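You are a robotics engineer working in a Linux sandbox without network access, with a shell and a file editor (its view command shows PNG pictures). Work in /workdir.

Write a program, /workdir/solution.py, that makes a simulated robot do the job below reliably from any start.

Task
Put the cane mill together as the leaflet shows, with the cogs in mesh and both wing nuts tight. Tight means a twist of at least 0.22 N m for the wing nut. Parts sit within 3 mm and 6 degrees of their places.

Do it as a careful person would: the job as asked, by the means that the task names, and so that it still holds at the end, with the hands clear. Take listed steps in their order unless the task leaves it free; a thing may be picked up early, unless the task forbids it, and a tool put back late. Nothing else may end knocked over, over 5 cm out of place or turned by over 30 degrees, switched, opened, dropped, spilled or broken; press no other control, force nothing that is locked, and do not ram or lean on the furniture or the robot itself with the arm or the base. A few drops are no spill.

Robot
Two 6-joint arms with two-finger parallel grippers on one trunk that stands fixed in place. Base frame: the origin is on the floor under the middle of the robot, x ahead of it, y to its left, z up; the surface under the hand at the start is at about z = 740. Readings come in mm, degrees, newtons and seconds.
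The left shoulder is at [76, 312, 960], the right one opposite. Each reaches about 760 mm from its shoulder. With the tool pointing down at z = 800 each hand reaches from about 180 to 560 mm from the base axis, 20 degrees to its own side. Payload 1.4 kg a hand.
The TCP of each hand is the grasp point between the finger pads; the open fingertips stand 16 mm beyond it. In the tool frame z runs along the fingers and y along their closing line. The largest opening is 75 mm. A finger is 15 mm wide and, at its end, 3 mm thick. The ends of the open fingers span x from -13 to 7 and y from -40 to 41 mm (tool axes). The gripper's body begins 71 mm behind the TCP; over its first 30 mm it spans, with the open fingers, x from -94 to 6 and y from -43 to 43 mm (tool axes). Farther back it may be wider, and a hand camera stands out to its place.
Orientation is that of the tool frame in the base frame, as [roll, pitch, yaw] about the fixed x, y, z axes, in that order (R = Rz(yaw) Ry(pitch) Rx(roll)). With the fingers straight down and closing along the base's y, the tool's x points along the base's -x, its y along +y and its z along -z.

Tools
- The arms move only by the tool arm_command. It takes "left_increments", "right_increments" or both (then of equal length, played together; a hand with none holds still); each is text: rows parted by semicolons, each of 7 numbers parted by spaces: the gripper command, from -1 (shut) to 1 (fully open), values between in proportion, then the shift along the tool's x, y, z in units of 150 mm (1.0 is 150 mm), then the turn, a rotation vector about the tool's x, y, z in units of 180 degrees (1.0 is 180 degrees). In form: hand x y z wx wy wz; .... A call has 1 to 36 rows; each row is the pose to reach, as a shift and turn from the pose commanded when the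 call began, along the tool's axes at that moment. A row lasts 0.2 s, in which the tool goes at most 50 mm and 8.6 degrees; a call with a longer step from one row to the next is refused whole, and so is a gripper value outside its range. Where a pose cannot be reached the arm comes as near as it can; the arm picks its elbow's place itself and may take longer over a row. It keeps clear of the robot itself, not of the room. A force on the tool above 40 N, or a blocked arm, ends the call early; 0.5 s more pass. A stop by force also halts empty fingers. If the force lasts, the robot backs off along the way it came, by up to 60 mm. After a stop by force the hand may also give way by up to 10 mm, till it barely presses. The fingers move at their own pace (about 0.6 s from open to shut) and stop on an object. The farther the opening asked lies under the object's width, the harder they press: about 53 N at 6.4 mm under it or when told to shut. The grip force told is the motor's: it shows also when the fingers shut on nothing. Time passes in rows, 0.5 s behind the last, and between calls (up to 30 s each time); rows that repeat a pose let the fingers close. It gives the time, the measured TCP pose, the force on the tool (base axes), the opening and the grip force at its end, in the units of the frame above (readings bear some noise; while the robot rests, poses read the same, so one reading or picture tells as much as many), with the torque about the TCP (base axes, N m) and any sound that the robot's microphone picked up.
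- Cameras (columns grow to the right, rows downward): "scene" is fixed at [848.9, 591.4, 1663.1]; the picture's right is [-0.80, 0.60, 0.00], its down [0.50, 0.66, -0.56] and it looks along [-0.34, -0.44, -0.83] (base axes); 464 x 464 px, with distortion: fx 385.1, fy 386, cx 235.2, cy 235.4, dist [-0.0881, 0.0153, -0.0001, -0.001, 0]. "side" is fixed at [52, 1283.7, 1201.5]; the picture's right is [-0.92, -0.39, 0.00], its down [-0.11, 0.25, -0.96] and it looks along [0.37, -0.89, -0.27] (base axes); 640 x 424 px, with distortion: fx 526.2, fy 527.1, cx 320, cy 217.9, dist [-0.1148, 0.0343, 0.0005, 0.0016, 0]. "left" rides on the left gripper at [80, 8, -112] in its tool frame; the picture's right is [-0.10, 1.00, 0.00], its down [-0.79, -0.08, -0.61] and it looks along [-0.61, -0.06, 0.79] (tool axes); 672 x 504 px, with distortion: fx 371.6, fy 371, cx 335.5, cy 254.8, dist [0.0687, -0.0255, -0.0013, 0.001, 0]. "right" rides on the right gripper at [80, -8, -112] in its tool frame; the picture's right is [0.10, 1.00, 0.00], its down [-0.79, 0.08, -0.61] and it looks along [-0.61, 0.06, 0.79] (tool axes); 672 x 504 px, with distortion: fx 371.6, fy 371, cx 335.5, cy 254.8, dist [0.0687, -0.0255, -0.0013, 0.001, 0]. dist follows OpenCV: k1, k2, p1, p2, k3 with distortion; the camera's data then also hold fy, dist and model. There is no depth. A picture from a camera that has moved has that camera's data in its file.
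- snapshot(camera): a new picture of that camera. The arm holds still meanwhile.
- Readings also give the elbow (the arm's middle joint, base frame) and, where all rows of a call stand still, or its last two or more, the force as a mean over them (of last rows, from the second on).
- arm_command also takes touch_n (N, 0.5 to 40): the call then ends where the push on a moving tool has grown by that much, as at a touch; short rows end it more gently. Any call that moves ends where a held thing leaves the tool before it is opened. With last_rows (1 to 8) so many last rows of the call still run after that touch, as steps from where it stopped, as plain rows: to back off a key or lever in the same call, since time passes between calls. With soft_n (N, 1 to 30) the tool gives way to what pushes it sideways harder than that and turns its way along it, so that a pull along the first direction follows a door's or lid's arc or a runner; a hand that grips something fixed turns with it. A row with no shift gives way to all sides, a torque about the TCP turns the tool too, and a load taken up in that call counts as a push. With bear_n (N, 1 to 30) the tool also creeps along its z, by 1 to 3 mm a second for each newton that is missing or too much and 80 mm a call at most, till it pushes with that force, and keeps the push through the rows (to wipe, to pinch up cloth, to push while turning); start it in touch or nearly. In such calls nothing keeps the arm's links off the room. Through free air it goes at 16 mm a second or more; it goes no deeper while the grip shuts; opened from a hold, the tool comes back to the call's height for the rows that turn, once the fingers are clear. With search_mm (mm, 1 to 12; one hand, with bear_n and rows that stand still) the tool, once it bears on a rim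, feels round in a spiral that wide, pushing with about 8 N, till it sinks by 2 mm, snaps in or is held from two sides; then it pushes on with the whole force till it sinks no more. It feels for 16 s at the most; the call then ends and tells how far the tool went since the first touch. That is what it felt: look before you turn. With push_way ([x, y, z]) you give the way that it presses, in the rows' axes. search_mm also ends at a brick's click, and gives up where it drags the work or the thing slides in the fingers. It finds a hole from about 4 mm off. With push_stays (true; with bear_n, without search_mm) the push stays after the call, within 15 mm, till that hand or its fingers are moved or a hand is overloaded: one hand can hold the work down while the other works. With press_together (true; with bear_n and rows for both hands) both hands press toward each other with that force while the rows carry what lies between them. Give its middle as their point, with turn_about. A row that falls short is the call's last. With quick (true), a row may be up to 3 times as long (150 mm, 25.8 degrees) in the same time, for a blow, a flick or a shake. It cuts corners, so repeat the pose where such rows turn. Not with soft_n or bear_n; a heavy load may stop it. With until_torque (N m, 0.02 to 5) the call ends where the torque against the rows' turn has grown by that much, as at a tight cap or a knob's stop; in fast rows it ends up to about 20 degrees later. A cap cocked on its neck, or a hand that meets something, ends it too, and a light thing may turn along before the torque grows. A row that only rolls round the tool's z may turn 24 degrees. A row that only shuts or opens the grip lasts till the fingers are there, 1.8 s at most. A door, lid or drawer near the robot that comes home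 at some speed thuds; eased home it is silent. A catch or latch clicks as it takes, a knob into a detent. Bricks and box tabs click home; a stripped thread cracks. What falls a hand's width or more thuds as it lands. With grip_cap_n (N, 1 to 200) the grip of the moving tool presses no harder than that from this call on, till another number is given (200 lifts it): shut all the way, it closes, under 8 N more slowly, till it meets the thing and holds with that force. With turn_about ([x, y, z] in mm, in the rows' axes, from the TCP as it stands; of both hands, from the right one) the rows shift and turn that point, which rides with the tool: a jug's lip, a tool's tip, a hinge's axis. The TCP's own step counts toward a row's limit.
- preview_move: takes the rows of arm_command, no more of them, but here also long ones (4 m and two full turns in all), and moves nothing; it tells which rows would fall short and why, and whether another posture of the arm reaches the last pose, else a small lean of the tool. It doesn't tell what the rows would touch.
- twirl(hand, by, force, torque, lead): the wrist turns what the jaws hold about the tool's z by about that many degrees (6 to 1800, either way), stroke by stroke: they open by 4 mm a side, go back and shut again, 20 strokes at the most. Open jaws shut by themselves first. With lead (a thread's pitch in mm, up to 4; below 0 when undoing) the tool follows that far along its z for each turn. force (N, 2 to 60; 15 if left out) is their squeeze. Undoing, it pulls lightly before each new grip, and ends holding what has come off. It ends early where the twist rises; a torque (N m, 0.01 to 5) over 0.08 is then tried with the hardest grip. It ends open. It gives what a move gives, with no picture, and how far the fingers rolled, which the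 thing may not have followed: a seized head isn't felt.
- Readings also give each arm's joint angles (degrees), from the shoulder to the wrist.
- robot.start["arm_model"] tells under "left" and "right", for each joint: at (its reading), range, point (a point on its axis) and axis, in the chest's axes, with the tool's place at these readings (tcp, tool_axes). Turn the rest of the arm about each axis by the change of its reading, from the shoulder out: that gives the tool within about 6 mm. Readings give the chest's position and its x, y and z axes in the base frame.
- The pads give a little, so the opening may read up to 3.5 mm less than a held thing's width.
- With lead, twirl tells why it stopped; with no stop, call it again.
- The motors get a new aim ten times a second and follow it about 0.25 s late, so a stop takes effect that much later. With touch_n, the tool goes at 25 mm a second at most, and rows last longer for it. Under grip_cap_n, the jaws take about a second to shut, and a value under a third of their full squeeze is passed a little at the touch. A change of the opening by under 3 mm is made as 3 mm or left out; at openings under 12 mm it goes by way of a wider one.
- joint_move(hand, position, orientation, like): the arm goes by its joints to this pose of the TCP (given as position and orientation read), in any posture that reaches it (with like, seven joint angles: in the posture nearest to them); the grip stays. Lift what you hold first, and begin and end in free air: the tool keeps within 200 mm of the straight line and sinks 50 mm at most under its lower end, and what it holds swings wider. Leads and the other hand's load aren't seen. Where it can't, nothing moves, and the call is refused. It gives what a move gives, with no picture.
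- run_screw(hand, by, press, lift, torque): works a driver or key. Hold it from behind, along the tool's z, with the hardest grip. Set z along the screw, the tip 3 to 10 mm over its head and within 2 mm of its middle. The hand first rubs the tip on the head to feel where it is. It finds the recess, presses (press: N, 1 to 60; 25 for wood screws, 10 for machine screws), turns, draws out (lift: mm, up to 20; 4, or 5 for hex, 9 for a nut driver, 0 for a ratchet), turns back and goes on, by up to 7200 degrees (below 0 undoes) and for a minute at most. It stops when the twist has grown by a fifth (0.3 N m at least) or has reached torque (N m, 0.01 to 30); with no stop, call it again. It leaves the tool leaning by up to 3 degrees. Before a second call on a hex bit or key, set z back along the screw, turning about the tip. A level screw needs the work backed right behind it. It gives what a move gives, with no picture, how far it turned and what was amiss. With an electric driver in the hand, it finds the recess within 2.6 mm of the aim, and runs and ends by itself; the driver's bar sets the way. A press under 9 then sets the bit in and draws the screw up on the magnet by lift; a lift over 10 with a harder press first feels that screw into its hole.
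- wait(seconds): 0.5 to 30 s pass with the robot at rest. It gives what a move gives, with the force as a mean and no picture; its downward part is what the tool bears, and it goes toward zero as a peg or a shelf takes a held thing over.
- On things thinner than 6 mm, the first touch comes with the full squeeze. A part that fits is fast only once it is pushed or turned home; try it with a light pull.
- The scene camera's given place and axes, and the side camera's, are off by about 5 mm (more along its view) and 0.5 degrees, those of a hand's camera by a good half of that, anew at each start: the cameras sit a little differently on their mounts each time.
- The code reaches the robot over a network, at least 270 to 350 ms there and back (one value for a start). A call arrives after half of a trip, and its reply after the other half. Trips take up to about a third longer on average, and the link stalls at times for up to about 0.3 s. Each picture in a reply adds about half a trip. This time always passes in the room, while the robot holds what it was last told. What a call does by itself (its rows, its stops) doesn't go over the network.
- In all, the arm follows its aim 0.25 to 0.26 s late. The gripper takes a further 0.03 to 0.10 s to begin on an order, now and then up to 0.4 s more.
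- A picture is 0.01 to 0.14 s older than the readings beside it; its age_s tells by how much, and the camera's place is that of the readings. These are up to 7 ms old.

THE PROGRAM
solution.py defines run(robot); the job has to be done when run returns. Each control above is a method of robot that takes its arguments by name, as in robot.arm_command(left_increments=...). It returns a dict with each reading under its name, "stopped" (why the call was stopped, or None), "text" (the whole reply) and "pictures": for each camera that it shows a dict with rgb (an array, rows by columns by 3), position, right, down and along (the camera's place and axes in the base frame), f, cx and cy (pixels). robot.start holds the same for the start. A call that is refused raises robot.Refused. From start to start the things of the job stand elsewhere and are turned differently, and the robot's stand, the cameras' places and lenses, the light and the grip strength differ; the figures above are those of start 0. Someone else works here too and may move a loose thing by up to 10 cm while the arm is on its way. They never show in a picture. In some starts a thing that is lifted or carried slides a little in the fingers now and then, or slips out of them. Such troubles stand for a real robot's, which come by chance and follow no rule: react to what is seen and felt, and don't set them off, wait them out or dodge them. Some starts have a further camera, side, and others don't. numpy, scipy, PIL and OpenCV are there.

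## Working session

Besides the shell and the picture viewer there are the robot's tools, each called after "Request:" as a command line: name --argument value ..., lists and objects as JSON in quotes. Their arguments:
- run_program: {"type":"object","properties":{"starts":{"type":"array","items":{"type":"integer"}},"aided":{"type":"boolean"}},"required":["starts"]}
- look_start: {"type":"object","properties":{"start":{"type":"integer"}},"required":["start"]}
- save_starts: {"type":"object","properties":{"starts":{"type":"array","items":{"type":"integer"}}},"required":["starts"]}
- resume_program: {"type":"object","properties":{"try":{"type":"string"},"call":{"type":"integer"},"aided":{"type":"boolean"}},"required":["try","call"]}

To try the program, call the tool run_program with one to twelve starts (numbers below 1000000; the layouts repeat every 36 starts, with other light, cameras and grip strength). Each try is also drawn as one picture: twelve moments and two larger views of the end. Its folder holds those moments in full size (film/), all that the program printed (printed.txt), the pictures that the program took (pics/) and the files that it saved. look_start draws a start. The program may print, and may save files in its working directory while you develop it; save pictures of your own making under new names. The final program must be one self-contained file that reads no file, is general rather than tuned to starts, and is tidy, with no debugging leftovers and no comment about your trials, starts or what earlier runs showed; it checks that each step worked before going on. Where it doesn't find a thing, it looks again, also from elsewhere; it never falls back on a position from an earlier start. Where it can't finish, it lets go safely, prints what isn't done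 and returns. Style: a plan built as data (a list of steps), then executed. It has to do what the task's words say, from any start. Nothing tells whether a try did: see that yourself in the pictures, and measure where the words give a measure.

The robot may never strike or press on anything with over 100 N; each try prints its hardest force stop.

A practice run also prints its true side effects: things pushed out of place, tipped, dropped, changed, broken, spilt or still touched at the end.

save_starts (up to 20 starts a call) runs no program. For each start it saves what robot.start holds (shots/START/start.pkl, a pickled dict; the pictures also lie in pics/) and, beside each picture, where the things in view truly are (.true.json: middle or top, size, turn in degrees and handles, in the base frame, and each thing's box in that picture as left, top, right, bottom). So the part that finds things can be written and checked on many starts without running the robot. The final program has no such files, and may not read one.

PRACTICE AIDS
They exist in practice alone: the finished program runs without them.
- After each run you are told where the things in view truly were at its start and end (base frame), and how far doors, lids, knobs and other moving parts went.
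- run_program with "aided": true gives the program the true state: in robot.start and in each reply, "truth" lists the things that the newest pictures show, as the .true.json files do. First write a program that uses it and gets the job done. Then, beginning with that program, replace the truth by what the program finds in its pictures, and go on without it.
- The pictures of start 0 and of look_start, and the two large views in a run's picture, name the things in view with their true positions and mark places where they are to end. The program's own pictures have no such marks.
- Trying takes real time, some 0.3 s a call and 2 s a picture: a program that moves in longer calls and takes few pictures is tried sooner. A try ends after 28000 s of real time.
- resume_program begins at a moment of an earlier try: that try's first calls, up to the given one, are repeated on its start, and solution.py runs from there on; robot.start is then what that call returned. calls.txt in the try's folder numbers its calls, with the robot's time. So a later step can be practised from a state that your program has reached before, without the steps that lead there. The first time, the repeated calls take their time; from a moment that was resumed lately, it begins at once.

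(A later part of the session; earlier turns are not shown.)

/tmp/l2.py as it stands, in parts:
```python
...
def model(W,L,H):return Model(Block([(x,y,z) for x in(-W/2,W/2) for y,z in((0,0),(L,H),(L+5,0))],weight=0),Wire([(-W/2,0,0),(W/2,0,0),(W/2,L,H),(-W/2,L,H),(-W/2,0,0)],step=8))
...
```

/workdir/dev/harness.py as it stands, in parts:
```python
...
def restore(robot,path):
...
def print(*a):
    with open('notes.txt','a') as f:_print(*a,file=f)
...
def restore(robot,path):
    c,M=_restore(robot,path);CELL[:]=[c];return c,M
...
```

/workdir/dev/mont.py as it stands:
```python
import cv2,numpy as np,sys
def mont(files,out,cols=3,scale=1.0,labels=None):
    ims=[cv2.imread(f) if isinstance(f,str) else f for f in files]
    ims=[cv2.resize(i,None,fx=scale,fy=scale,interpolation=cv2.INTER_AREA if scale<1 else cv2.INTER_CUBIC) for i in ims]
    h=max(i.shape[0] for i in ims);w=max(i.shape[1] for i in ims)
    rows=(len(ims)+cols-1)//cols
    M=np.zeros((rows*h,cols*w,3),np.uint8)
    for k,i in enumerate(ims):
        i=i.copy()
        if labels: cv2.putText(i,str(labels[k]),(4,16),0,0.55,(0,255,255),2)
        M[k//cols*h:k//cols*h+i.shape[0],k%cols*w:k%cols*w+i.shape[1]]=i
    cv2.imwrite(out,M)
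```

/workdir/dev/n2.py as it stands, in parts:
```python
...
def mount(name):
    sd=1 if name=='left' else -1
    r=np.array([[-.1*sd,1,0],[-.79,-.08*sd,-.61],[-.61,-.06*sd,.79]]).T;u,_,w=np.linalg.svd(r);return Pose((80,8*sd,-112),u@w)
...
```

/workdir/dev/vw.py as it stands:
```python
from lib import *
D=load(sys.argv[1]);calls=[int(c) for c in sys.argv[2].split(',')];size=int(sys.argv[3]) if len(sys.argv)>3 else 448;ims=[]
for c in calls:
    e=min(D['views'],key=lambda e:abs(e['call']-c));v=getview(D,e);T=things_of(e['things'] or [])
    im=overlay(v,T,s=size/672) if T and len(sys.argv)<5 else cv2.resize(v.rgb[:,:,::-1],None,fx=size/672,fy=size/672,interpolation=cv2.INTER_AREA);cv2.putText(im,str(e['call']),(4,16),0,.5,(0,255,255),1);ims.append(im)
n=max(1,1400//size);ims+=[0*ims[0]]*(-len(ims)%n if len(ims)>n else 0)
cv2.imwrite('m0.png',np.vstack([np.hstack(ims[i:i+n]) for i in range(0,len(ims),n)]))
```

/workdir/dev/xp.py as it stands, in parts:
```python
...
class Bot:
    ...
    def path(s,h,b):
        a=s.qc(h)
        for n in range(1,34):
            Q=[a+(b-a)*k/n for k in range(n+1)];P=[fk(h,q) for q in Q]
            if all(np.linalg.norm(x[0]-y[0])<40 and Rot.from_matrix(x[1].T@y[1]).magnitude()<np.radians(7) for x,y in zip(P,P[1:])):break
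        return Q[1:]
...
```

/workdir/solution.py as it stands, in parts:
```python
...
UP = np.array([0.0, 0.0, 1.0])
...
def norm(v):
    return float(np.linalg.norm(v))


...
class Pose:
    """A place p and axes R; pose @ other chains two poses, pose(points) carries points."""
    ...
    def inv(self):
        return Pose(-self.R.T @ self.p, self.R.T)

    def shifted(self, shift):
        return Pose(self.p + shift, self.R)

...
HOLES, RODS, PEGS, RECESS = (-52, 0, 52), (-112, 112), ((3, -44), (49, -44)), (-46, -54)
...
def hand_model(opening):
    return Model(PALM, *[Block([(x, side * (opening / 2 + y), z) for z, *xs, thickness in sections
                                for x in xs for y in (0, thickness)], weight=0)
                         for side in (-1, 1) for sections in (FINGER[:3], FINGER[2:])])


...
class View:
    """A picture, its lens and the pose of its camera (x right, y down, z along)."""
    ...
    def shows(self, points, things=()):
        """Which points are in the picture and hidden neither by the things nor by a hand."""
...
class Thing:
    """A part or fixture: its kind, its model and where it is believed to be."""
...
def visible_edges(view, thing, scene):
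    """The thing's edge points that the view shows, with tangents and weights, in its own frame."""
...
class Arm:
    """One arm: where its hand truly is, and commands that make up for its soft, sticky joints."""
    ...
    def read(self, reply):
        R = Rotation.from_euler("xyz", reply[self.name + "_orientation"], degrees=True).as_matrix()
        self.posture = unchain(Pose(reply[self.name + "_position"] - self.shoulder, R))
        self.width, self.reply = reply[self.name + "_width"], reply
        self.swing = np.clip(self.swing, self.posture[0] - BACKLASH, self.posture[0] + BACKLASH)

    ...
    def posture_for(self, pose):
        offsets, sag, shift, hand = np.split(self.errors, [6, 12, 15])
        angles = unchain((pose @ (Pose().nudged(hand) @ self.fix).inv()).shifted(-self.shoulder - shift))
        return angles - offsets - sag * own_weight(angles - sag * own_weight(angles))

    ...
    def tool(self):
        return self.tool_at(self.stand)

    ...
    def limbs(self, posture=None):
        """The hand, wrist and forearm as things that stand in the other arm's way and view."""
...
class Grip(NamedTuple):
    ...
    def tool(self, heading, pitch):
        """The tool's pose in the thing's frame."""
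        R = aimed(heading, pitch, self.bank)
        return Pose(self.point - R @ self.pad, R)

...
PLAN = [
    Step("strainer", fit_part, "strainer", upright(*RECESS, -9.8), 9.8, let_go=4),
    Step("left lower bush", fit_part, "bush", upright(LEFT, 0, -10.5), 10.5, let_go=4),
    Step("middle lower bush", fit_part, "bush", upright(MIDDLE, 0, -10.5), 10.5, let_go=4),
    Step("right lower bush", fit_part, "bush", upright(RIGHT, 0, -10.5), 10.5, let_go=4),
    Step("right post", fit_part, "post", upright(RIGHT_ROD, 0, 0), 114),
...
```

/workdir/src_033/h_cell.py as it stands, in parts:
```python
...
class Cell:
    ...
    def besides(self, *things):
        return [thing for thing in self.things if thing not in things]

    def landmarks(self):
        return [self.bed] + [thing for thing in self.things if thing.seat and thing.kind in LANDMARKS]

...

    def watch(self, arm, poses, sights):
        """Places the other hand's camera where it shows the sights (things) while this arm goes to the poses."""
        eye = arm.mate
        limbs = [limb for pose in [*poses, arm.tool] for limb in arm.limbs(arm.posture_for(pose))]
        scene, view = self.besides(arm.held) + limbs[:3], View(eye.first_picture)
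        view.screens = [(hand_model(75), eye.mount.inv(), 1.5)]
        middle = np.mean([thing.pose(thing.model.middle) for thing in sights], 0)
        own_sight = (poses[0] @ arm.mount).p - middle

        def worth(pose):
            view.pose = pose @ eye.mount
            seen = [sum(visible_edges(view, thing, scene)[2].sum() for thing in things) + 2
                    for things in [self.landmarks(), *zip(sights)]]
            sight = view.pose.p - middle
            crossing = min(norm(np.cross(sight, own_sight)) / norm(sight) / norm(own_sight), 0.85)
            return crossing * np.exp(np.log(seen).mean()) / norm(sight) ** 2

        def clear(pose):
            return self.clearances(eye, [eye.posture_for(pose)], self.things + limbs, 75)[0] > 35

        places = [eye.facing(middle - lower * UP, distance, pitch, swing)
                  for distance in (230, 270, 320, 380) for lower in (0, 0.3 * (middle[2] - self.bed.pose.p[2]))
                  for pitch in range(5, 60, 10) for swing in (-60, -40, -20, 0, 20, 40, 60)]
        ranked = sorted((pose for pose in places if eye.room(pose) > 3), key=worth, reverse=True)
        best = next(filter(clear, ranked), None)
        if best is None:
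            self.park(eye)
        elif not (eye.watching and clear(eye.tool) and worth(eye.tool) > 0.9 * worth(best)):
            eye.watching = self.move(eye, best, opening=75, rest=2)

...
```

```bash
cd /workdir/dev; cat lib.py; python3 vw.py 032_start171 405,406,459,460 700
```

```text
"""loads the source pieces as one namespace"""
import glob,sys,os
os.environ.setdefault('OPENBLAS_NUM_THREADS','1')
for _f in sorted(glob.glob('/workdir/src/[a-y]_*.py')): exec(compile(open(_f).read(),_f,'exec'),globals())
sys.path.insert(0,'/workdir/dev')
import pickle
from mont import mont
np.set_printoptions(suppress=True,linewidth=200,precision=2)
def overlay(view,things,scene=None,s=2,crop=None,cols=None,pad=25,size=None):
    allp=[]
    for t in things:
        p,tn,w=visible_edges(view,t,scene or things)
        allp.append(view.project(t.pose(p))[0])
    if crop=='auto':
        a=np.vstack(allp) if sum(map(len,allp)) else np.array([[300,200.]]);c=(a.min(0)+a.max(0))/2;r=(a.max(0)-a.min(0)).max()/2+pad;crop=(c[0]-r,c[1]-r,c[0]+r,c[1]+r)
    x0,y0,x1,y1=crop or (0,0,*view.size)
    if size: s=size/(x1-x0)
    M=np.array([[s,0,-x0*s],[0,s,-y0*s]],float)
    im=cv2.warpAffine(np.ascontiguousarray(view.rgb[:,:,::-1]),M,(int(round((x1-x0)*s)),int(round((y1-y0)*s))),flags=cv2.INTER_CUBIC)
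    for k,uv in enumerate(allp):
        for u in uv: cv2.circle(im,tuple(int(v) for v in (u-[x0,y0])*s*16),16,(cols or [(255,0,255),(255,255,0),(0,255,255)])[k%len(cols or 'abc')],-1,cv2.LINE_AA,4)
    return im
def dimfit(views,build,D,free,cams=None,reaches=(4,3,2,1.5,1,1,.8,.8),prior=3.0,camsig=(1,.2),verbose=True,poses=None):
    """build(D)->list of things (or build(D,i) per view); fits D[free] and camera poses"""
    P0=[v.pose for v in views];D0=dict(D);n=len(free);nc=len(views) if cams else 0
    for reach in reaches:
        T=build(D);Td=[build({**D,k:D[k]+1e-3}) for k in free]
        H=np.zeros((n+6*nc,)*2);g=np.zeros(n+6*nc);res=[]
        for i,v in enumerate(views):
            Ti=T[i] if isinstance(T[0],list) else T;Tdi=[x[i] if isinstance(T[0],list) else x for x in Td]
            for j,t in enumerate(Ti):
                if getattr(t,'passive',False):continue
                p,tn,w=t.model.edges(t.pose.inv()(v.pose.p));k=w>0;P=t.pose(p);k[k]=v.shows(P[k],Ti)
                if k.sum()<3:continue
                uv,nn,off,conf=match_edges(v,P[k],tn[k]@t.pose.R.T,reach);sl=edge_slopes(v,P[k],nn)
                J=np.zeros((k.sum(),n+6*nc))
                for a,x in enumerate(Tdi):
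                    p2=x[j].pose(x[j].model.edges(x[j].pose.inv()(v.pose.p))[0])
                    if len(p2)==len(P):
                        d=(p2[k]-P[k])/1e-3
                        if len(d) and abs(d).max()<20:J[:,a]=(d*sl).sum(1)
                if cams:J[:,n+6*i:n+6*i+6]=-step_slopes(sl,P[k],v.pose.p)
                W=w[k]*conf/(1+(off/(0.5*reach))**2)**2/0.5**2
                H+=J.T@(J*W[:,None]);g+=J.T@(W*off);res.append(off[conf>.5])
        pw=np.r_[np.full(n,prior**-2.),np.tile([camsig[0]**-2.]*3+[camsig[1]**-2.]*3,nc)]
        e=np.r_[[D[k]-D0[k] for k in free],np.ravel([v.pose.minus(p) for v,p in zip(views,P0)][:nc])]
        H+=np.diag(pw);d=np.linalg.solve(H,g-pw*e)
        for a,k in enumerate(free):D[k]+=d[a]
        for i in range(nc):views[i].pose=views[i].pose.nudged(d[n+6*i:n+6*i+6])
    sd=np.sqrt(np.diag(np.linalg.inv(H)))
    if verbose:print('med|res|',np.median(abs(np.concatenate(res))).round(3),' '.join(f'{k}={D[k]:.2f}({s:.2f})' for k,s in zip(free,sd)))
    return D
import json
def load(run):
    d=glob.glob(f'/workdir/runs/{run}')[0];D=pickle.load(open(d+'/log.pkl','rb'));D['dir']=d
    D['views']=[e for e in D['log'] if e['k']=='view'];D['moves']=[e for e in D['log'] if e['k']=='move']
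    fs=sorted((f for f in glob.glob(d+'/pics/*.png') if not os.path.basename(f).startswith('000') and ('left' in f or 'right' in f)),key=lambda f:int(os.path.basename(f).split('_')[0]))
    for e,f in zip(D['views'][::-1],fs[::-1]):e['file']=f
    return D
def getview(D,e):
    f=e['file'];p=json.load(open(f[:-3]+'json'));p['rgb']=cv2.imread(f)[:,:,::-1]
    v=View(p);v.pose=Pose(e['p'],e['R']);v.screens=[(hand_model(round(e['width'])),Pose(*e['mount']).inv(),1.5)];return v
def things_of(L): return [Thing(k,Pose(p,R)) for k,p,R in L if k in MODELS]
NAMES={'brass bush':'bush','long drive roller':'drive roller','side roller':'side roller','mill post':'post','green top beam':'beam','cane guide':'guide','juice strainer':'strainer','red crank':'crank','crank grip':'grip'}
def truth(s,bed=None):
    T=json.load(open(f'/workdir/shots/{s%36}/pics/000_scene.true.json'));T=T.get('things',T);out=[]
    W=(bed@upright(520,40,774,-90).inv()) if bed else Pose()
    for t in T:
        k=NAMES[t['name']];p=upright(*t['centre'][:2],t['foot_top_z'][0],t['yaw'])
        if k=='crank':p=p@upright(-57.5,0,0)
        out.append(Thing(k,W@p))
    R=[t for t in out if t.kind=='drive roller']
    if R: out.append(Thing('rack',R[0].pose@upright(0,0,-6,90)))
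    return out
def survey_views(D):
    V=[]
    for e in D['views']:
        v=getview(D,e)
        if abs(v.on_level([[336,120]],774)[0][1])>220:V.append(v)
    return V
```

View /workdir/dev/m0.png

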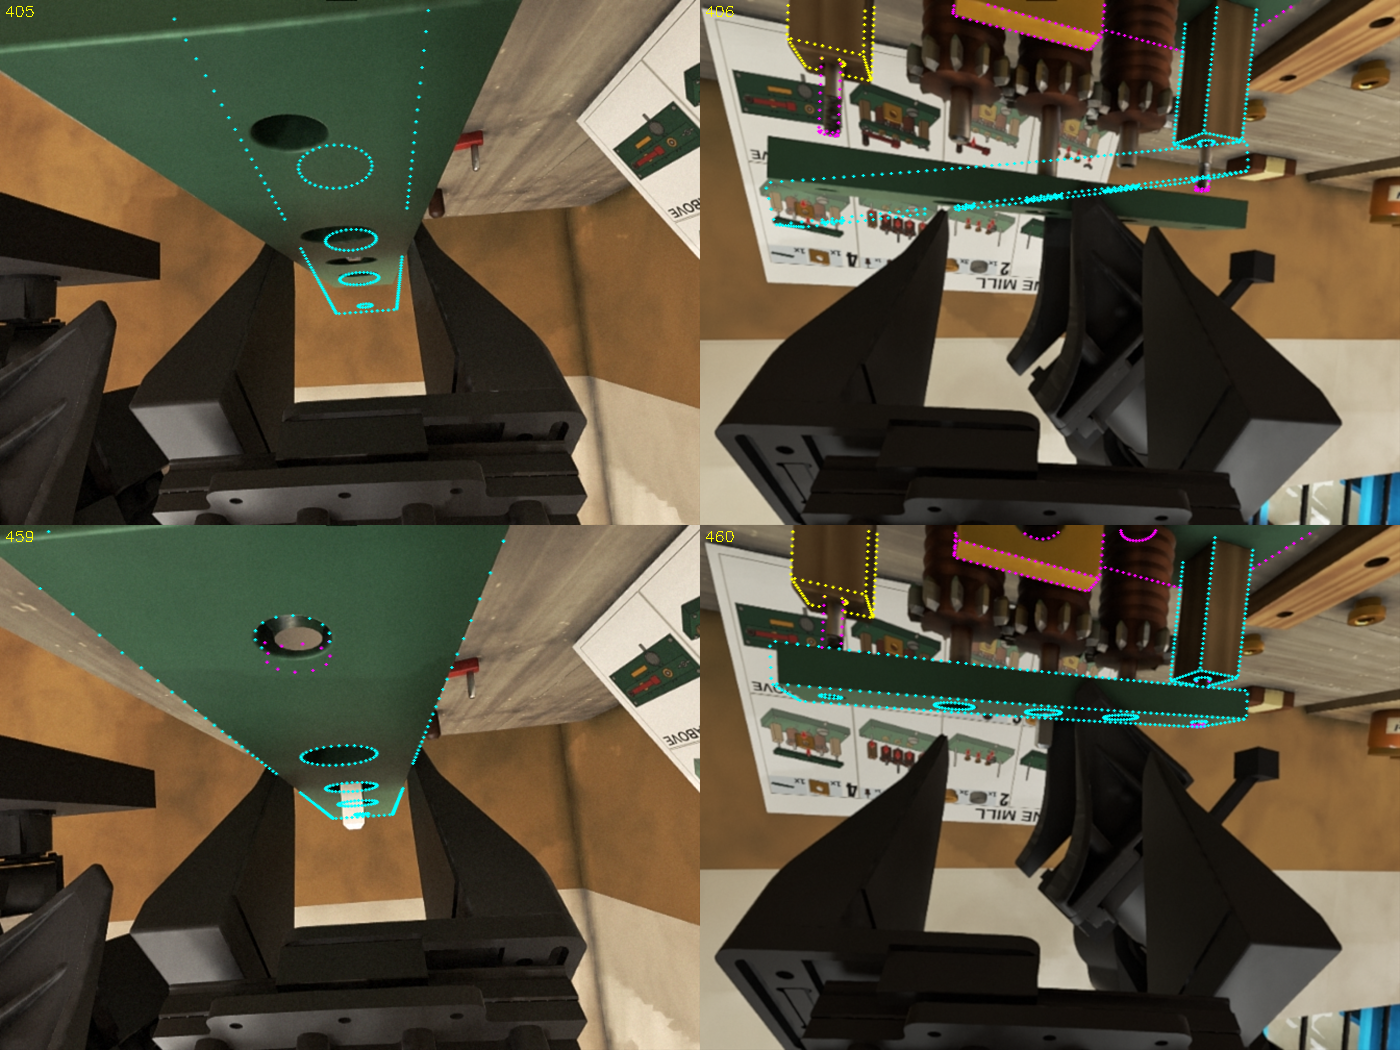

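```bash
cd /workdir/dev; cat build.py; ls; cat z_*.py ../src/z_*.py 2>/dev/null | head -150; head -c 700 ../shots/0/pics/000_scene.true.json
```

```text
"""build.py clean | dev 'run body' : writes /workdir/solution.py"""
import glob,re,sys,ast,builtins
src='\n\n\n'.join(open(f).read().strip('\n') for f in sorted(glob.glob('/workdir/src/[a-y]_*.py')))+'\n'
if sys.argv[1]=='clean':
    src=re.sub(r'(?m)^ +(note|checkpoint)\(.*\n','',src)
else:
    src+='\nimport glob,os,json\n'+open('/workdir/dev/harness.py').read()+'\n'+open('/workdir/dev/x2.py').read()+'\n'+open('/workdir/dev/x3.py').read()+'\ndef run(robot):\n    '+sys.argv[2]+'\n'
tree=ast.parse(src);out=sys.argv[3] if len(sys.argv)>3 else '/workdir/solution.py'
open(out,'w').write(src)
if sys.argv[1]=='clean':
    stores=set(dir(builtins));loads=set();attrs=set()
    for n in ast.walk(tree):
        if isinstance(n,ast.Name):(loads if isinstance(n.ctx,ast.Load) else stores).add(n.id)
        elif isinstance(n,(ast.FunctionDef,ast.ClassDef)):stores.add(n.name)
        elif isinstance(n,ast.arg):stores.add(n.arg)
        elif isinstance(n,ast.alias):stores.add((n.asname or n.name).split('.')[0])
        elif isinstance(n,ast.ExceptHandler) and n.name:stores.add(n.name)
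        elif isinstance(n,ast.Attribute):attrs.add(n.attr)
    print('undefined',loads-stores);print('never used',stores-loads-attrs-set(dir(builtins)))
    for f in ast.walk(tree):
        if isinstance(f,ast.FunctionDef):
            S={n.id for n in ast.walk(f) if isinstance(n,ast.Name) and isinstance(n.ctx,ast.Store)}|{a.arg for a in f.args.args};L={n.id for n in ast.walk(f) if isinstance(n,ast.Name) and isinstance(n.ctx,ast.Load)}
            if S-L-{'_','self'}:print('unused in',f.name,S-L-{'_','self'})
    print('long lines',[(i+1,len(l)) for i,l in enumerate(src.split('\n')) if len(l)>128])
print(len(src.split('\n')),'lines')
S5.pkl
__pycache__
an1.py
an2.py
an3.py
an4.py
an5.py
an6.py
beamstat.py
bed.pkl
beds0.pkl
build.py
col.pkl
e1.py
e2.py
ed.py
fake.py
fitarm.py
fitbed.py
fitfinger.py
fitfinger0.py
fitnut.py
fitparts.py
fitparts2.py
fitparts3.py
frame5.py
harness.py
kin0.py
lg.py
lib.py
m0.png
m1.png
m2.png
mont.py
mp.py
n1.py
n2.pkl
n2.py
n3.py
n4.py
n4.txt
n5.py
n6.py
n7.py
n8.py
sba.py
src_v1
t1.py
t10.py
t11.py
t12.py
t13.py
t2.py
t3.py
t4.py
t5.py
t6.py
t7.py
t8.py
t9.py
views5.pkl
views5t.pkl
vw.py
x1.py
x2.py
x3.py
xp.py
{"time_s": 0.0, "things": [{"name": "brass bush", "centre": [424.0, 310.0, 749.0], "size": [28.0, 28.0, 19.0], "yaw": -95.0, "tilt": 0, "foot_top_z": [740.0, 759.0], "box": [296, 272, 307, 283]}, {"name": "brass bush", "centre": [503.0, 356.0, 749.0], "size": [28.0, 28.0, 19.0], "yaw": -66.0, "tilt": 0, "foot_top_z": [740.0, 759.0], "box": [285, 302, 297, 314]}, {"name": "brass bush", "centre": [593.0, 312.0, 749.0], "size": [28.0, 28.0, 19.0], "yaw": -102.0, "tilt": 0, "foot_top_z": [740.0, 759.0], "box": [246, 310, 258, 321]}, {"name": "brass bush", "centre": [428.0, 407.0, 749.0], "size": [28.0, 28.0, 19.0], "yaw": -54.0, "tilt": 0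, "foot_top_z": [740.0, 759.0], "box": [321, 300, 332, 312
```

```bash
cd /workdir/dev; cat harness.py; echo ------; cat x2.py; echo -----; cat x3.py; for r in 032_start171 031_start135 031_start113; do echo $r; grep -n "took\|^ *[0-9]* [0-9]* beam *$" ../runs/$r/notes.txt | grep -A3 "beam" | head -8; done
```

```text
"""logging around the source pieces; exec'd into the solution namespace"""
import time,pickle,traceback,sys
LOG=[];T0=time.time()
_send,_snap=Arm.send,Arm.snapshot
def send(self,commands,opening=None,**o):
    q0=self.posture;r=_send(self,commands,opening,**o)
    p=self.reply;n=self.name
    LOG.append(dict(k='move',arm=n,t=p['t'],rows=len(commands),q0=q0,q=self.posture,sent=self.sent,ways=self.ways.copy(),bias=self.bias.copy(),band=self.band.copy(),width=self.width,held=self.held and self.held.kind,tool=self.tool.p,toolR=self.tool.R,
      force=p.get(n+'_mean force',p[n+'_wrist_force']),moment=p[n+'_moment'],text=[l for l in p['text'].split('\n') if not l.startswith(('left_','right_','chest','t:','left joints','right joints'))],caller=[f.name for f in traceback.extract_stack(limit=5)[:-1]],call=self.robot.n))
    for k in p:
        if 'reach' in k or 'sound' in k or 'heard' in k: print('!!',k,p[k])
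    if r:print('      stopped',r[:90],[v for k,v in p.items() if 'first touch' in k])
    return r
def snapshot(self):
    v=_snap(self)
    for e in [e for e in LOG if 'view' in e][:-20]:freeze(e)
    LOG.append(dict(k='view',arm=self.name,view=v,q=self.posture,width=self.width,call=self.robot.n,t=self.reply['t'],mount=(self.mount.p,self.mount.R),p0=(v.pose.p,v.pose.R),caller=[f.name for f in traceback.extract_stack(limit=5)[:-1]]));return v
def freeze(e):
    v=e.pop('view');e.update(p=v.pose.p,R=v.pose.R,things=getattr(v,'things',None))
Arm.send,Arm.snapshot=send,snapshot
class Counted:
    def __init__(s,r):s.r=r;s.n=0;s.start=r.start;s.Refused=r.Refused
    def __getattr__(s,k):
        f=getattr(s.r,k)
        def g(**a):
            s.n+=1;return f(**a)
        return g
def dump(cell):
    out=[]
    for e in LOG:
        e=dict(e)
        if 'view' in e:freeze(e)
        out.append(e)
    pickle.dump(dict(log=out,arms={n:dict(errors=a.errors) for n,a in cell.arms.items()},things=[(t.kind,t.pose.p,t.pose.R) for t in cell.things],bed=cell.bed and (cell.bed.pose.p,cell.bed.pose.R)),open('log.pkl','wb'))
    print('real',round(time.time()-T0),'cpu',round(time.process_time()),'MB',__import__('resource').getrusage(0).ru_maxrss//1000)

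_fit=fit
def fit(views,things,scene,spreads,reaches,rider=None):
    r=_fit(views,things,scene,spreads,reaches,rider)
    for v in views:
        d=dict(getattr(v,'td',{}));d.update({id(t):(t.kind,t.pose.p,t.pose.R) for t in things});v.td=d;v.things=list(d.values())
    return r
def say(*a):print(*[np.round(x,1) if isinstance(x,(np.ndarray,float,np.floating)) else x for x in a])
def _pk(v):return ('P',v.p,v.R) if isinstance(v,Pose) else [_pk(x) for x in v] if isinstance(v,list) else v
def _up(v):return [_up(x) for x in v] if isinstance(v,list) else Pose(v[1],v[2]) if isinstance(v,tuple) and v and isinstance(v[0],str) and v[0]=='P' else v
def save(cell,name,**more):
    T=cell.things;A={n:{k:_pk(v) for k,v in a.__dict__.items() if k not in('robot','reply','held','first_picture','mate')}|{'held':T.index(a.held) if a.held else None} for n,a in cell.arms.items()}
    pickle.dump(dict(call=cell.robot.n,built={k:T.index(t) for k,t in cell.built.items()},things=[{k:_pk(v) for k,v in t.__dict__.items() if k!='model' and not isinstance(v,Thing)} for t in T],arms=A,more={k:_pk(v) for k,v in more.items()}),open(f'cp_{name}.pkl','wb'))
def restore(robot,path):
    S=pickle.load(open(glob.glob(path)[0],'rb'));robot=Counted(robot);robot.n=S['call'];c=Cell.__new__(Cell);c.robot=robot;c.dice=np.random.default_rng(1);c.things=[];c.missing=[];c.arms={}
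    for d in S['things']:
        t=Thing(d['kind'],None);t.__dict__.update({k:_up(v) for k,v in d.items()});c.things.append(t)
    c.bed=c.things[0];c.built={k:c.things[i] for k,i in S['built'].items()}
    for n,d in S['arms'].items():
        a=c.arms[n]=Arm.__new__(Arm);a.span=0;a.swing=0.;a.__dict__.update({k:_up(v) for k,v in d.items()});a.robot=robot;a.held=None if d['held'] is None else c.things[d['held']];a.read(robot.start);a.first_picture=getattr(a,'first_picture',None) or json.load(open(os.path.dirname(glob.glob(path)[0])+f'/pics/000_{n}.json'))|{'rgb':np.zeros((504,672,3),np.uint8)};a.span=a.span or a.width
    c.arms['left'].mate,c.arms['right'].mate=c.arms['right'],c.arms['left']
    return c,{k:_up(v) for k,v in S['more'].items()}
_print=print
def print(*a):
    with open('notes.txt','a') as f:_print(*a,file=f)
CELL=[]
def note(what,*a):
    cell=CELL[0];B=cell.bed.pose.R if cell.bed else np.eye(3);out=[]
    for x in a:
        if isinstance(x,Pose):
            arm=[r for r in cell.arms.values() if r.held][0];d=(arm.tool@arm.grasp).minus(x);out+=[np.r_[d[:3]@B],np.r_[d[3:]@B],'F',np.array(arm.reply[arm.name+'_wrist_force'])]
        elif isinstance(x,np.ndarray):out.append(x)
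        elif isinstance(x,tuple):out+=[round(float(y),2) for y in x]
        else:out.append(x)
    say('   ',cell.robot.n,round(max(r.reply['t'] for r in cell.arms.values())),what,*out)
_cinit=Cell.__init__
def cinit(self,robot):_cinit(self,robot);CELL[:]=[self]
Cell.__init__=cinit
_restore=restore
def restore(robot,path):
    c,M=_restore(robot,path);CELL[:]=[c];return c,M
def checkpoint(name,**more):
    try:save(CELL[0],name.replace(' ','_'),**more)
    except Exception as e:print('no checkpoint',repr(e)[:200])
def guarded(cell,f):
    try:f()
    except Trouble as t:say('TROUBLE',t,cell.robot.n)
    except Exception:print(traceback.format_exc())
    finally:dump(cell)
def start_no():
    import re;m=re.search(r'start(\d+)',os.getcwd());return int(m.group(1)) if m else -1
------
STEP={s.name:s for s in PLAN}
def steps(cell,first=None,last=None):
    N=[s.name for s in PLAN]
    for step in PLAN[N.index(first) if first else 0:N.index(last)+1 if last else None]:
        if step.name in cell.built:continue
        say(step.name);carry_out(cell,step);checkpoint(step.name)
def strip_test(cell):
    global TIGHT,note
    TIGHT=1.3;n0=note;seen=[]
    def note(what,*a):
        n0(what,*a)
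        if what=='twist':seen.append(1);print('      ',[l for l in cell.arms['left'].reply['text'].split('\n') if not l.startswith(('left_','right_','chest','t:','left joints','right joints'))])
        if what=='nut' and seen:raise Trouble('test over')
    try:tighten(cell,STEP['left wing nut tight'])
    except Trouble as t:say(t)
    cell.arms['left'].slacken(58);cell.arms['left'].slide(cell.arms['left'].tool.shifted(UP*35),50,learn=False)
def finish(cell):
    free_hands(cell)
    for a in cell.arms.values():cell.park(a)
_carry=carry_out
def carry_out(cell,step):
    if max(r.reply['t'] for r in cell.arms.values())>LIMIT:raise Trouble('practice time is up')
    _carry(cell,step)
LIMIT=3600
def full(robot,after=None):
    cell=Cell(Counted(robot));guarded(cell,lambda:(survey(cell),checkpoint('survey'),assemble(cell),after and after(cell),finish(cell)))
-----
def drop_test(robot,names,limit=1500):
    """lets go of parts on the way, and sees whether they are found and taken again"""
    cell=Cell(Counted(robot));rng=np.random.default_rng(start_no());G=globals();want=[None];_follow=Arm.follow;_put=put
    class Enough(Exception):pass
    def follow(s,postures,*a,**k):
        who=traceback.extract_stack(limit=2)[0].name
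        if s.held and want[0] and who==want[0]:
            want[0]=None;n=max(1,int(len(postures)*rng.uniform(*((.3,1) if who=='slide' else (.05,.8)))))
            _follow(s,postures[:n],learn=False);note('LETTING FALL',s.held.kind,(s.tool@s.grasp).p);h,s.held=s.held,None
            s.grip(s.width+5);s.held=h;s.grip(0)
        return _follow(s,postures,*a,**k)
    Arm.follow=follow
    def put2(cell,arm,step,seat):
        if step.name in ('strainer','left lower bush','middle lower bush','right lower bush','right post','left post','guide'):return _put(cell,arm,step,seat)
        if want[0]:cell.go(arm,(seat.shifted(UP*80))@arm.grasp.inv())
        set_aside(cell,arm);raise Enough
    G['put']=put2
    def work():
        survey(cell);checkpoint('survey')
        for name in names:
            want[0]='travel' if rng.random()<.75 else 'slide'
            try:
                for _ in range(5):
                    if name in cell.built or max(r.reply['t'] for r in cell.arms.values())>limit:break
                    note(name);_carry(cell,STEP[name]._replace(onto=(),work=fit_part))
                    checkpoint(name)
            except Enough:note('ENOUGH',name)
            cell.missing=[]
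        finish(cell)
    guarded(cell,work)

def nut_test(robot,run,stances):
    """lays a wing nut down in various stances, forgets how it lies, and has it found and stood up again"""
    cell,_=restore(robot,f'/workdir/runs/{run}/cp_survey.pkl');G=globals();rng=np.random.default_rng(3)
    class Enough(Exception):pass
    def put2(cell,arm,step,seat):
        set_aside(cell,arm);raise Enough
    G['put']=put2;G['LIMIT']=600;_ex=examine
    def ex2(cell,thing):
        if max(r.reply['t'] for r in cell.arms.values())>720:raise KeyError('practice time is up')
        return _ex(cell,thing)
    G['examine']=ex2
    def work():
        step=STEP['right wing nut']
        for st,where in stances:
            nut=min(cell.loose('wing nut'),key=lambda t:t.pose.p[0]);P=Planner(cell,nut,step)
            stops=list(resting_places(cell,nut,STANCES['wing nut'][st],360))
            hold=cheapest(P.hold(a,nut.pose,s,False) for s in stops for a in cell.arms.values())
            if not hold:note('no way to lay it',st);continue
            note('LAYING',st,hold.goal.p,hold.goal.tilt,hold.grip.point)
            try:
                seize(cell,hold);lift(cell,hold.arm)
                arm=hold.arm;goal=hold.goal.shifted(UP*(TABLE-hold.goal(nut.model.corners)[:,2].min()+6));tool=goal@arm.grasp.inv()
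                cell.go(arm,cell.way_out(arm,tool.shifted(UP*40)));arm.slide(tool,50,learn=False);let_go(cell,arm,goal)
            except Trouble as t:note('laying failed',str(t));free_hands(cell)
            nut.pose=upright(*(nut.pose.p[:2]+where),TABLE,0);nut.haunts=[];cell.things.remove(nut);cell.missing.append(nut)
            checkpoint(f'laid{st}')
            try:
                for _ in range(3):note(step.name);carry_out(cell,step)
            except Enough:note('ENOUGH')
        finish(cell)
    guarded(cell,work)
032_start171
155:    358 918 beam
159:    369 948 took 43.7 [-0.4  0.  -6. ] [-0.4 -0.   0.5]
165:    390 1006 took 44.1 [ 0.2  0.1 -6.3] [ 0.8 -0.  -0.9]
214:    466 1158 beam
219:    480 1200 took 44.1 [-2.9  0.7 -5.1] [ 1.2 -0.  -1.2]
271:    569 1381 took 15.6 [ 0.  -0.5 -1.4] [-1.  -0.  -2.2]
424:    846 2140 took 15.6 [ 0.8 -0.2 -0.3] [ 0.3 -0.  -3.4]
031_start135
145:    332 786 beam
149:    344 817 took 43.8 [-0.5 -0.7 -6.2] [-0.8 -0.  -0.8]
155:    363 865 took 43.8 [-1.1  0.9 -6.4] [ 0.6 -0.   0.3]
161:    380 898 took 43.8 [ 0.  -0.5 -6.9] [-0.4 -0.   1. ]
227:    502 1161 beam
231:    512 1181 took 43.8 [-0.4  0.1 -6.7] [ 0.  -0.  -0.8]
297:    638 1444 beam
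301:    648 1463 took 43.8 [-0.3  0.7 -6.8] [-0.6  0.   1. ]
031_start113
145:    332 836 beam
149:    344 867 took 44.1 [-0.8  0.7 -6.3] [-0.2  0.   1.4]
216:    476 1164 beam
220:    487 1197 took 43.7 [ 0.   0.1 -5.8] [ 0.3 -0.   0.4]
227:    506 1239 beam
232:    520 1272 took 43.7 [-0.5 -0.5 -6.5] [ 0.1 -0.   0.1]
238:    537 1305 took 43.7 [ 0.3  0.9 -6.3] [-1.3 -0.   1. ]
244:    552 1334 took 43.7 [ 1.2  0.9 -6.1] [ 0.6 -0.   0. ]
```

```bash
cd /workdir; cp solution.py solution_036.py; cp -r src src_036; cd dev; cat ed.py; cat > b1.py <<'E'
from lib import *
exec(open('harness.py').read());print=_print
Arm.read=lambda s,r:None
class R: start={};Refused=KeyError
np.set_printoptions(precision=1)
for run in sys.argv[1:]:
    cell,M=restore(R(),f'/workdir/runs/{run}/cp_beam_held.pkl');arm=[a for a in cell.arms.values() if a.held][0];eye=arm.mate
    goal=M['goal'];step=[s for s in PLAN if s.name=='beam'][0];B=cell.bed.pose
    def move(a,pose,**k):a.fix=Pose();a.posture=a.posture_for(pose);return True
    cell.move=move
    ends=[goal.shifted(sh)@arm.grasp.inv() for sh in (78*UP,0*UP)];move(arm,goal.shifted(UP*42)@arm.grasp.inv());eye.watching=False
    sights=[Thing('beam',goal.shifted(UP*42))];rival=None;mid=sights[0].pose(sights[0].model.middle);last=None
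    for i in range(4):
        t=time.time();cell.watch(arm,ends,sights,*[rival]*(i>0));v=View(eye.first_picture);v.pose=eye.tool@eye.mount;v.screens=[(hand_model(75),eye.mount.inv(),1.5)];rival=v
        s=v.pose.p-mid;sc=cell.besides(arm.held)+sights+arm.limbs()[:3]
        rods=[int(v.shows(B([[x,0,z] for z in range(90,114,4)])+4.5*s/norm(s),sc).sum()) for x in RODS]
        print(run,arm.name,i,s,'dist',round(norm(s)),'cross',None if last is None else round(np.degrees(np.arccos(s@last/norm(s)/norm(last)))),'rods',rods,[int(visible_edges(v,t,sc)[2].sum()) for t in cell.landmarks()+sights],round(time.time()-t,1));last=s
E
python3 - <<'E'
import sys;sys.path.insert(0,'/workdir/dev')
p='/workdir/src/h_cell.py';s=open(p).read()
s=s.replace('''    def watch(self, arm, poses, sights):
        """Places the other hand's camera where it shows the sights (things) while this arm goes to the poses."""
''','''    def watch(self, arm, poses, sights, partner=None):
        """Places the other hand's camera where it shows the sights (things) while this arm goes to the poses.

        Its line of sight is to cross that of this arm's camera, or else that of the partner view.
        """
''')
s=s.replace("own_sight = (poses[0] @ arm.mount).p - middle","own_sight = (partner.pose if partner else poses[0] @ arm.mount).p - middle")
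open(p,'w').write(s)
E
python3 b1.py 032_start171 031_start135 031_start113 032_start149 032_start160; sed -n 1240,1243p ../solution.py
```

```text
import os;os.chdir('/workdir')
def sub(f,a,b,n=1):
    s=open(f).read();assert s.count(a)>=1,(f,a);open(f,'w').write(s.replace(a,b,n))
def between(f,a,b,new):
    s=open(f).read();i=s.index(a);j=s.index(b,i) if b else len(s);open(f,'w').write(s[:i]+new+s[j:])
032_start171 left 0 [-113.4 -453.4   32.4] dist 469 cross None rods [0, 0] [0, 0, 0, 0, 0] 1.0
    def landmarks(self):
        return [self.bed] + [thing for thing in self.things if thing.seat and thing.kind in LANDMARKS]

    def clearances(self, arm, postures, obstacles=None, opening=None, load=None, tips=True):
/workdir/dev/b1.py:17: RuntimeWarning: invalid value encountered in arccos
  print(run,arm.name,i,s,'dist',round(norm(s)),'cross',None if last is None else round(np.degrees(np.arccos(s@last/norm(s)/norm(last)))),'rods',rods,[int(visible_edges(v,t,sc)[2].sum()) for t in cell.landmarks()+sights],round(time.time()-t,1));last=s
Traceback (most recent call last):
  File "/workdir/dev/b1.py", line 17, in <module>
    print(run,arm.name,i,s,'dist',round(norm(s)),'cross',None if last is None else round(np.degrees(np.arccos(s@last/norm(s)/norm(last)))),'rods',rods,[int(visible_edges(v,t,sc)[2].sum()) for t in cell.landmarks()+sights],round(time.time()-t,1));last=s
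                                                                                   ~~~~~^^^^^^^^^^^^^^^^^^^^^^^^^^^^^^^^^^^^^^^^^^^^^^^^^^
ValueError: cannot convert float NaN to integer
```

```bash
cd /workdir/dev; sed -n 826,850p ../solution.py; sed -n 1027,1060p ../solution.py; sed -n 1243,1266p ../solution.py;  sed -n 1341,1373p ../solution.py
```

```text
    def tool_at(self, posture, errors=None):
        """The hand's true pose when the joints read this posture."""
        offsets, sag, shift, hand = np.split(self.errors if errors is None else errors, [6, 12, 15])
        tool = chain(posture + offsets + sag * own_weight(posture + offsets))[2]
        return tool.shifted(self.shoulder + shift) @ Pose().nudged(hand) @ self.fix

    def posture_for(self, pose):
        offsets, sag, shift, hand = np.split(self.errors, [6, 12, 15])
        angles = unchain((pose @ (Pose().nudged(hand) @ self.fix).inv()).shifted(-self.shoulder - shift))
        return angles - offsets - sag * own_weight(angles - sag * own_weight(angles))

    @property
    def stand(self):
        """The posture, with the first joint where its backlash has left it."""
        return np.r_[self.swing, self.posture[1:]]

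    @property
    def tool(self):
        return self.tool_at(self.stand)

    def room(self, pose):
        """How many degrees the joint nearest to its limit has left at this pose."""
        posture = self.posture_for(pose)
        return min((posture - LOWEST).min(), (HIGHEST - posture).min())

    def balls(self, posture, opening, load=None):
        """Balls that cover the hand, what it holds (points in the tool's frame) and the forearm."""
        places = chain(posture + self.errors[:6] + self.errors[6:12] * own_weight(posture))[0]
        hand = hand_balls(2 * round(opening / 2), self.side)
        if load is not None:
            hand = np.vstack([hand, np.c_[load, np.zeros(len(load))]])
        links = np.r_[np.linspace(places[2], places[3], 10), np.linspace(places[3], places[4], 4)]
        centres = np.vstack([self.tool_at(posture)(hand[:, :3]), links + self.shoulder])
        return centres, np.r_[hand[:, 3], np.full(len(links), 48)]

    def load(self):
        """Points that cover the held thing, in the tool's frame."""
        return self.grasp(self.held.model.skin(7)) if self.held else None

    def limbs(self, posture=None):
        """The hand, wrist and forearm as things that stand in the other arm's way and view."""
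        posture = self.posture if posture is None else posture
        tool, (places, axes, _) = self.tool_at(posture), chain(posture + self.errors[:6])
        along = (places[3] - places[2]) / norm(places[3] - places[2])
        forearm = Pose(places[2] + self.shoulder, np.array([np.cross(axes[2], along), axes[2], along]).T)
        return [Thing("arm", tool, hand_model(round(self.width))), Thing("arm", tool, WRIST),
                Thing("arm", forearm, FOREARM)]

    def facing(self, point, distance, pitch, swing):
        """The pose in which the camera has the point in the part of its picture that the fingers leave free."""
        R = aimed(np.degrees(np.arctan2(*(point - self.shoulder)[1::-1])) + swing, pitch)
        return Pose(point - R @ self.mount((0, -0.36 * distance, distance)), R)


# ------------------------------------------------------------------------ finding the things

LONG = 55.0                     # a body of a greater radius shows its direction by its colour alone
GROUNDS = ("bed", "rack", "beam")
DEPTHS = (0, -5, 5, -11, 11)    # how much farther from a hand's camera a thing may be than it is thought
    def clearances(self, arm, postures, obstacles=None, opening=None, load=None, tips=True):
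        """For each posture, how near the arm and its load come to the obstacles (40 mm at the most).

        Without tips, the ends of the fingers count as 6 mm higher: they may come close to what is under them.
        """
        balls = [arm.balls(posture, arm.width if opening is None else opening, load) for posture in postures]
        centres, radii = np.array([ball[0] for ball in balls]), balls[0][1]
        if not tips:
            for ball, posture in zip(centres, postures):
                ends = np.linalg.norm(ball - arm.tool_at(posture).p, axis=1) < 55
                ball[ends, 2] = np.maximum(ball[ends, 2], ball[ends, 2].min() + 6)
        gaps = np.minimum(centres[..., 2] - radii - TABLE, 40)
        reach = (radii + 40)[:, None]
        low, high = centres - reach, centres + reach
        lowest, highest = low.min((0, 1)), high.max((0, 1))
        for thing in self.besides(arm.held) + arm.mate.limbs() if obstacles is None else obstacles:
            corners = thing.pose(thing.model.corners)
            least, most = corners.min(0), corners.max(0)
            if (lowest < most).all() and (highest > least).all():
                near = (low < most).all(2) & (high > least).all(2)
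                apart = thing.model.gaps(thing.pose.inv()(centres[near])) - np.broadcast_to(radii, near.shape)[near]
                gaps[near] = np.minimum(gaps[near], apart)
        return gaps.min(1)

    def move(self, arm, pose, margins=(24, 14), **options):
        """Takes the hand to the pose round all that is in the way; tells whether there was a way."""
        self.withdraw(arm)
        arm.fix, arm.watching = Pose(), False
        for margin in margins:
            corners = self.route(arm, arm.posture_for(pose), margin, max(arm.width, options.get("opening", 0)))
            if corners is not None:
                stopped = arm.travel(corners, pace=0.8 if arm.held else 1.0, **options)
                if stopped:
                    raise Trouble(f"the {arm.name} arm was stopped: {stopped}")
                return True
        return False

    def go(self, arm, pose, **options):
        """The same, with the other arm sent off if need be."""
        self.make_way(arm, [pose])
        if not self.move(arm, pose, (24,), **options):
            self.park(arm.mate)
            if not self.move(arm, pose, (24, 14, 8), **options):
                raise Trouble(f"there is no clear way for the {arm.name} arm")

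    def park(self, arm):
        """Takes the arm out of the other one's way."""
        if arm.side * arm.tool.p[1] < 330:
            self.move(arm, Pose((370, 400 * arm.side, TABLE + 230), aimed(0, 5)), (24, 14, 8))
        arm.watching = False

    def picture(self, arm):
        """A new view from this hand, in which the other arm is known to hide things."""
        view = arm.snapshot()
        view.screens += [(limb.model, view.pose.inv() @ limb.pose, 3) for limb in arm.mate.limbs()]
        return view
```

```bash
cd /workdir/dev; sed -i 's/a.posture=a.posture_for(pose);return True/a.posture=a.posture_for(pose);a.swing=a.posture[0];return True/; s/np.arccos(s@last\/norm(s)\/norm(last))/np.arccos(min(1,s@last\/norm(s)\/norm(last)))/' b1.py; sed -i "s/^    cell.move=move/    cell.move=move;arm.swing=arm.posture[0];eye.swing=eye.posture[0];print(arm.held.kind,goal.p,arm.grasp.p)/" b1.py; python3 b1.py 032_start171 031_start135 031_start113 032_start149 032_start160
```

```text
beam [538.7  52.5 856. ] [-4.7  0.  27.3]
032_start171 left 0 [-221.8  -73.1   32.4] dist 236 cross None rods [6, 6] [39, 100, 54, 38, 292] 0.9
032_start171 left 1 [ -43.8 -213.    71.8] dist 229 cross 59 rods [0, 0] [43, 24, 0, 57, 267] 1.0
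032_start171 left 2 [-221.8  -73.1   32.4] dist 236 cross 59 rods [6, 6] [39, 100, 54, 38, 292] 1.0
032_start171 left 3 [ -43.8 -213.    71.8] dist 229 cross 59 rods [0, 0] [43, 24, 0, 57, 267] 1.0
beam [537.2  83.9 856. ] [18.6  0.   8.2]
031_start135 left 0 [-256.6  -96.8   44.5] dist 278 cross None rods [6, 6] [44, 60, 108, 44, 278] 1.0
031_start135 left 1 [ -40.8 -252.2   90.8] dist 271 cross 59 rods [0, 0] [37, 0, 21, 40, 271] 0.9
031_start135 left 2 [-256.6  -96.8   44.5] dist 278 cross 59 rods [6, 6] [44, 60, 108, 44, 278] 0.9
031_start135 left 3 [ -40.8 -252.2   90.8] dist 271 cross 59 rods [0, 0] [37, 0, 21, 40, 271] 0.9
beam [450. 400. 740.] [-1.8  0.  19.4]
031_start113 left 0 [ -50.8 -382.4  114.6] dist 402 cross None rods [0, 0] [6, 0, 29, 0, 295] 0.2
031_start113 left 1 [-284.7 -260.3  114.6] dist 402 cross 38 rods [0, 0] [20, 0, 0, 0, 308] 0.2
031_start113 left 2 [ -50.8 -382.4  114.6] dist 402 cross 38 rods [0, 0] [6, 0, 29, 0, 295] 0.2
031_start113 left 3 [-284.7 -260.3  114.6] dist 402 cross 38 rods [0, 0] [20, 0, 0, 0, 308] 0.2
beam [524.8  24.5 856. ] [-2.8  0.  27.3]
032_start149 right 0 [-227.9   50.9   32.5] dist 236 cross None rods [6, 6] [34, 102, 59, 66, 296] 1.3
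032_start149 right 1 [-64.5 207.6  71.9] dist 229 cross 59 rods [0, 0] [31, 53, 112, 0, 284] 1.3
032_start149 right 2 [-227.9   50.9   32.5] dist 236 cross 59 rods [6, 6] [34, 102, 59, 66, 296] 1.2
032_start149 right 3 [-64.5 207.6  71.9] dist 229 cross 59 rods [0, 0] [31, 53, 112, 0, 284] 1.2
beam [510.   43.2 856. ] [ 5.9  0.  17. ]
032_start160 left 0 [-241.1  -84.3   90.9] dist 271 cross None rods [6, 6] [47, 69, 124, 49, 281] 1.1
032_start160 left 1 [ -44.  -229.4   32. ] dist 236 cross 59 rods [0, 4] [45, 0, 27, 48, 301] 1.1
032_start160 left 2 [-241.1  -84.3   90.9] dist 271 cross 59 rods [6, 6] [47, 69, 124, 49, 281] 1.1
032_start160 left 3 [ -44.  -229.4   32. ] dist 236 cross 59 rods [0, 4] [45, 0, 27, 48, 301] 1.1
```

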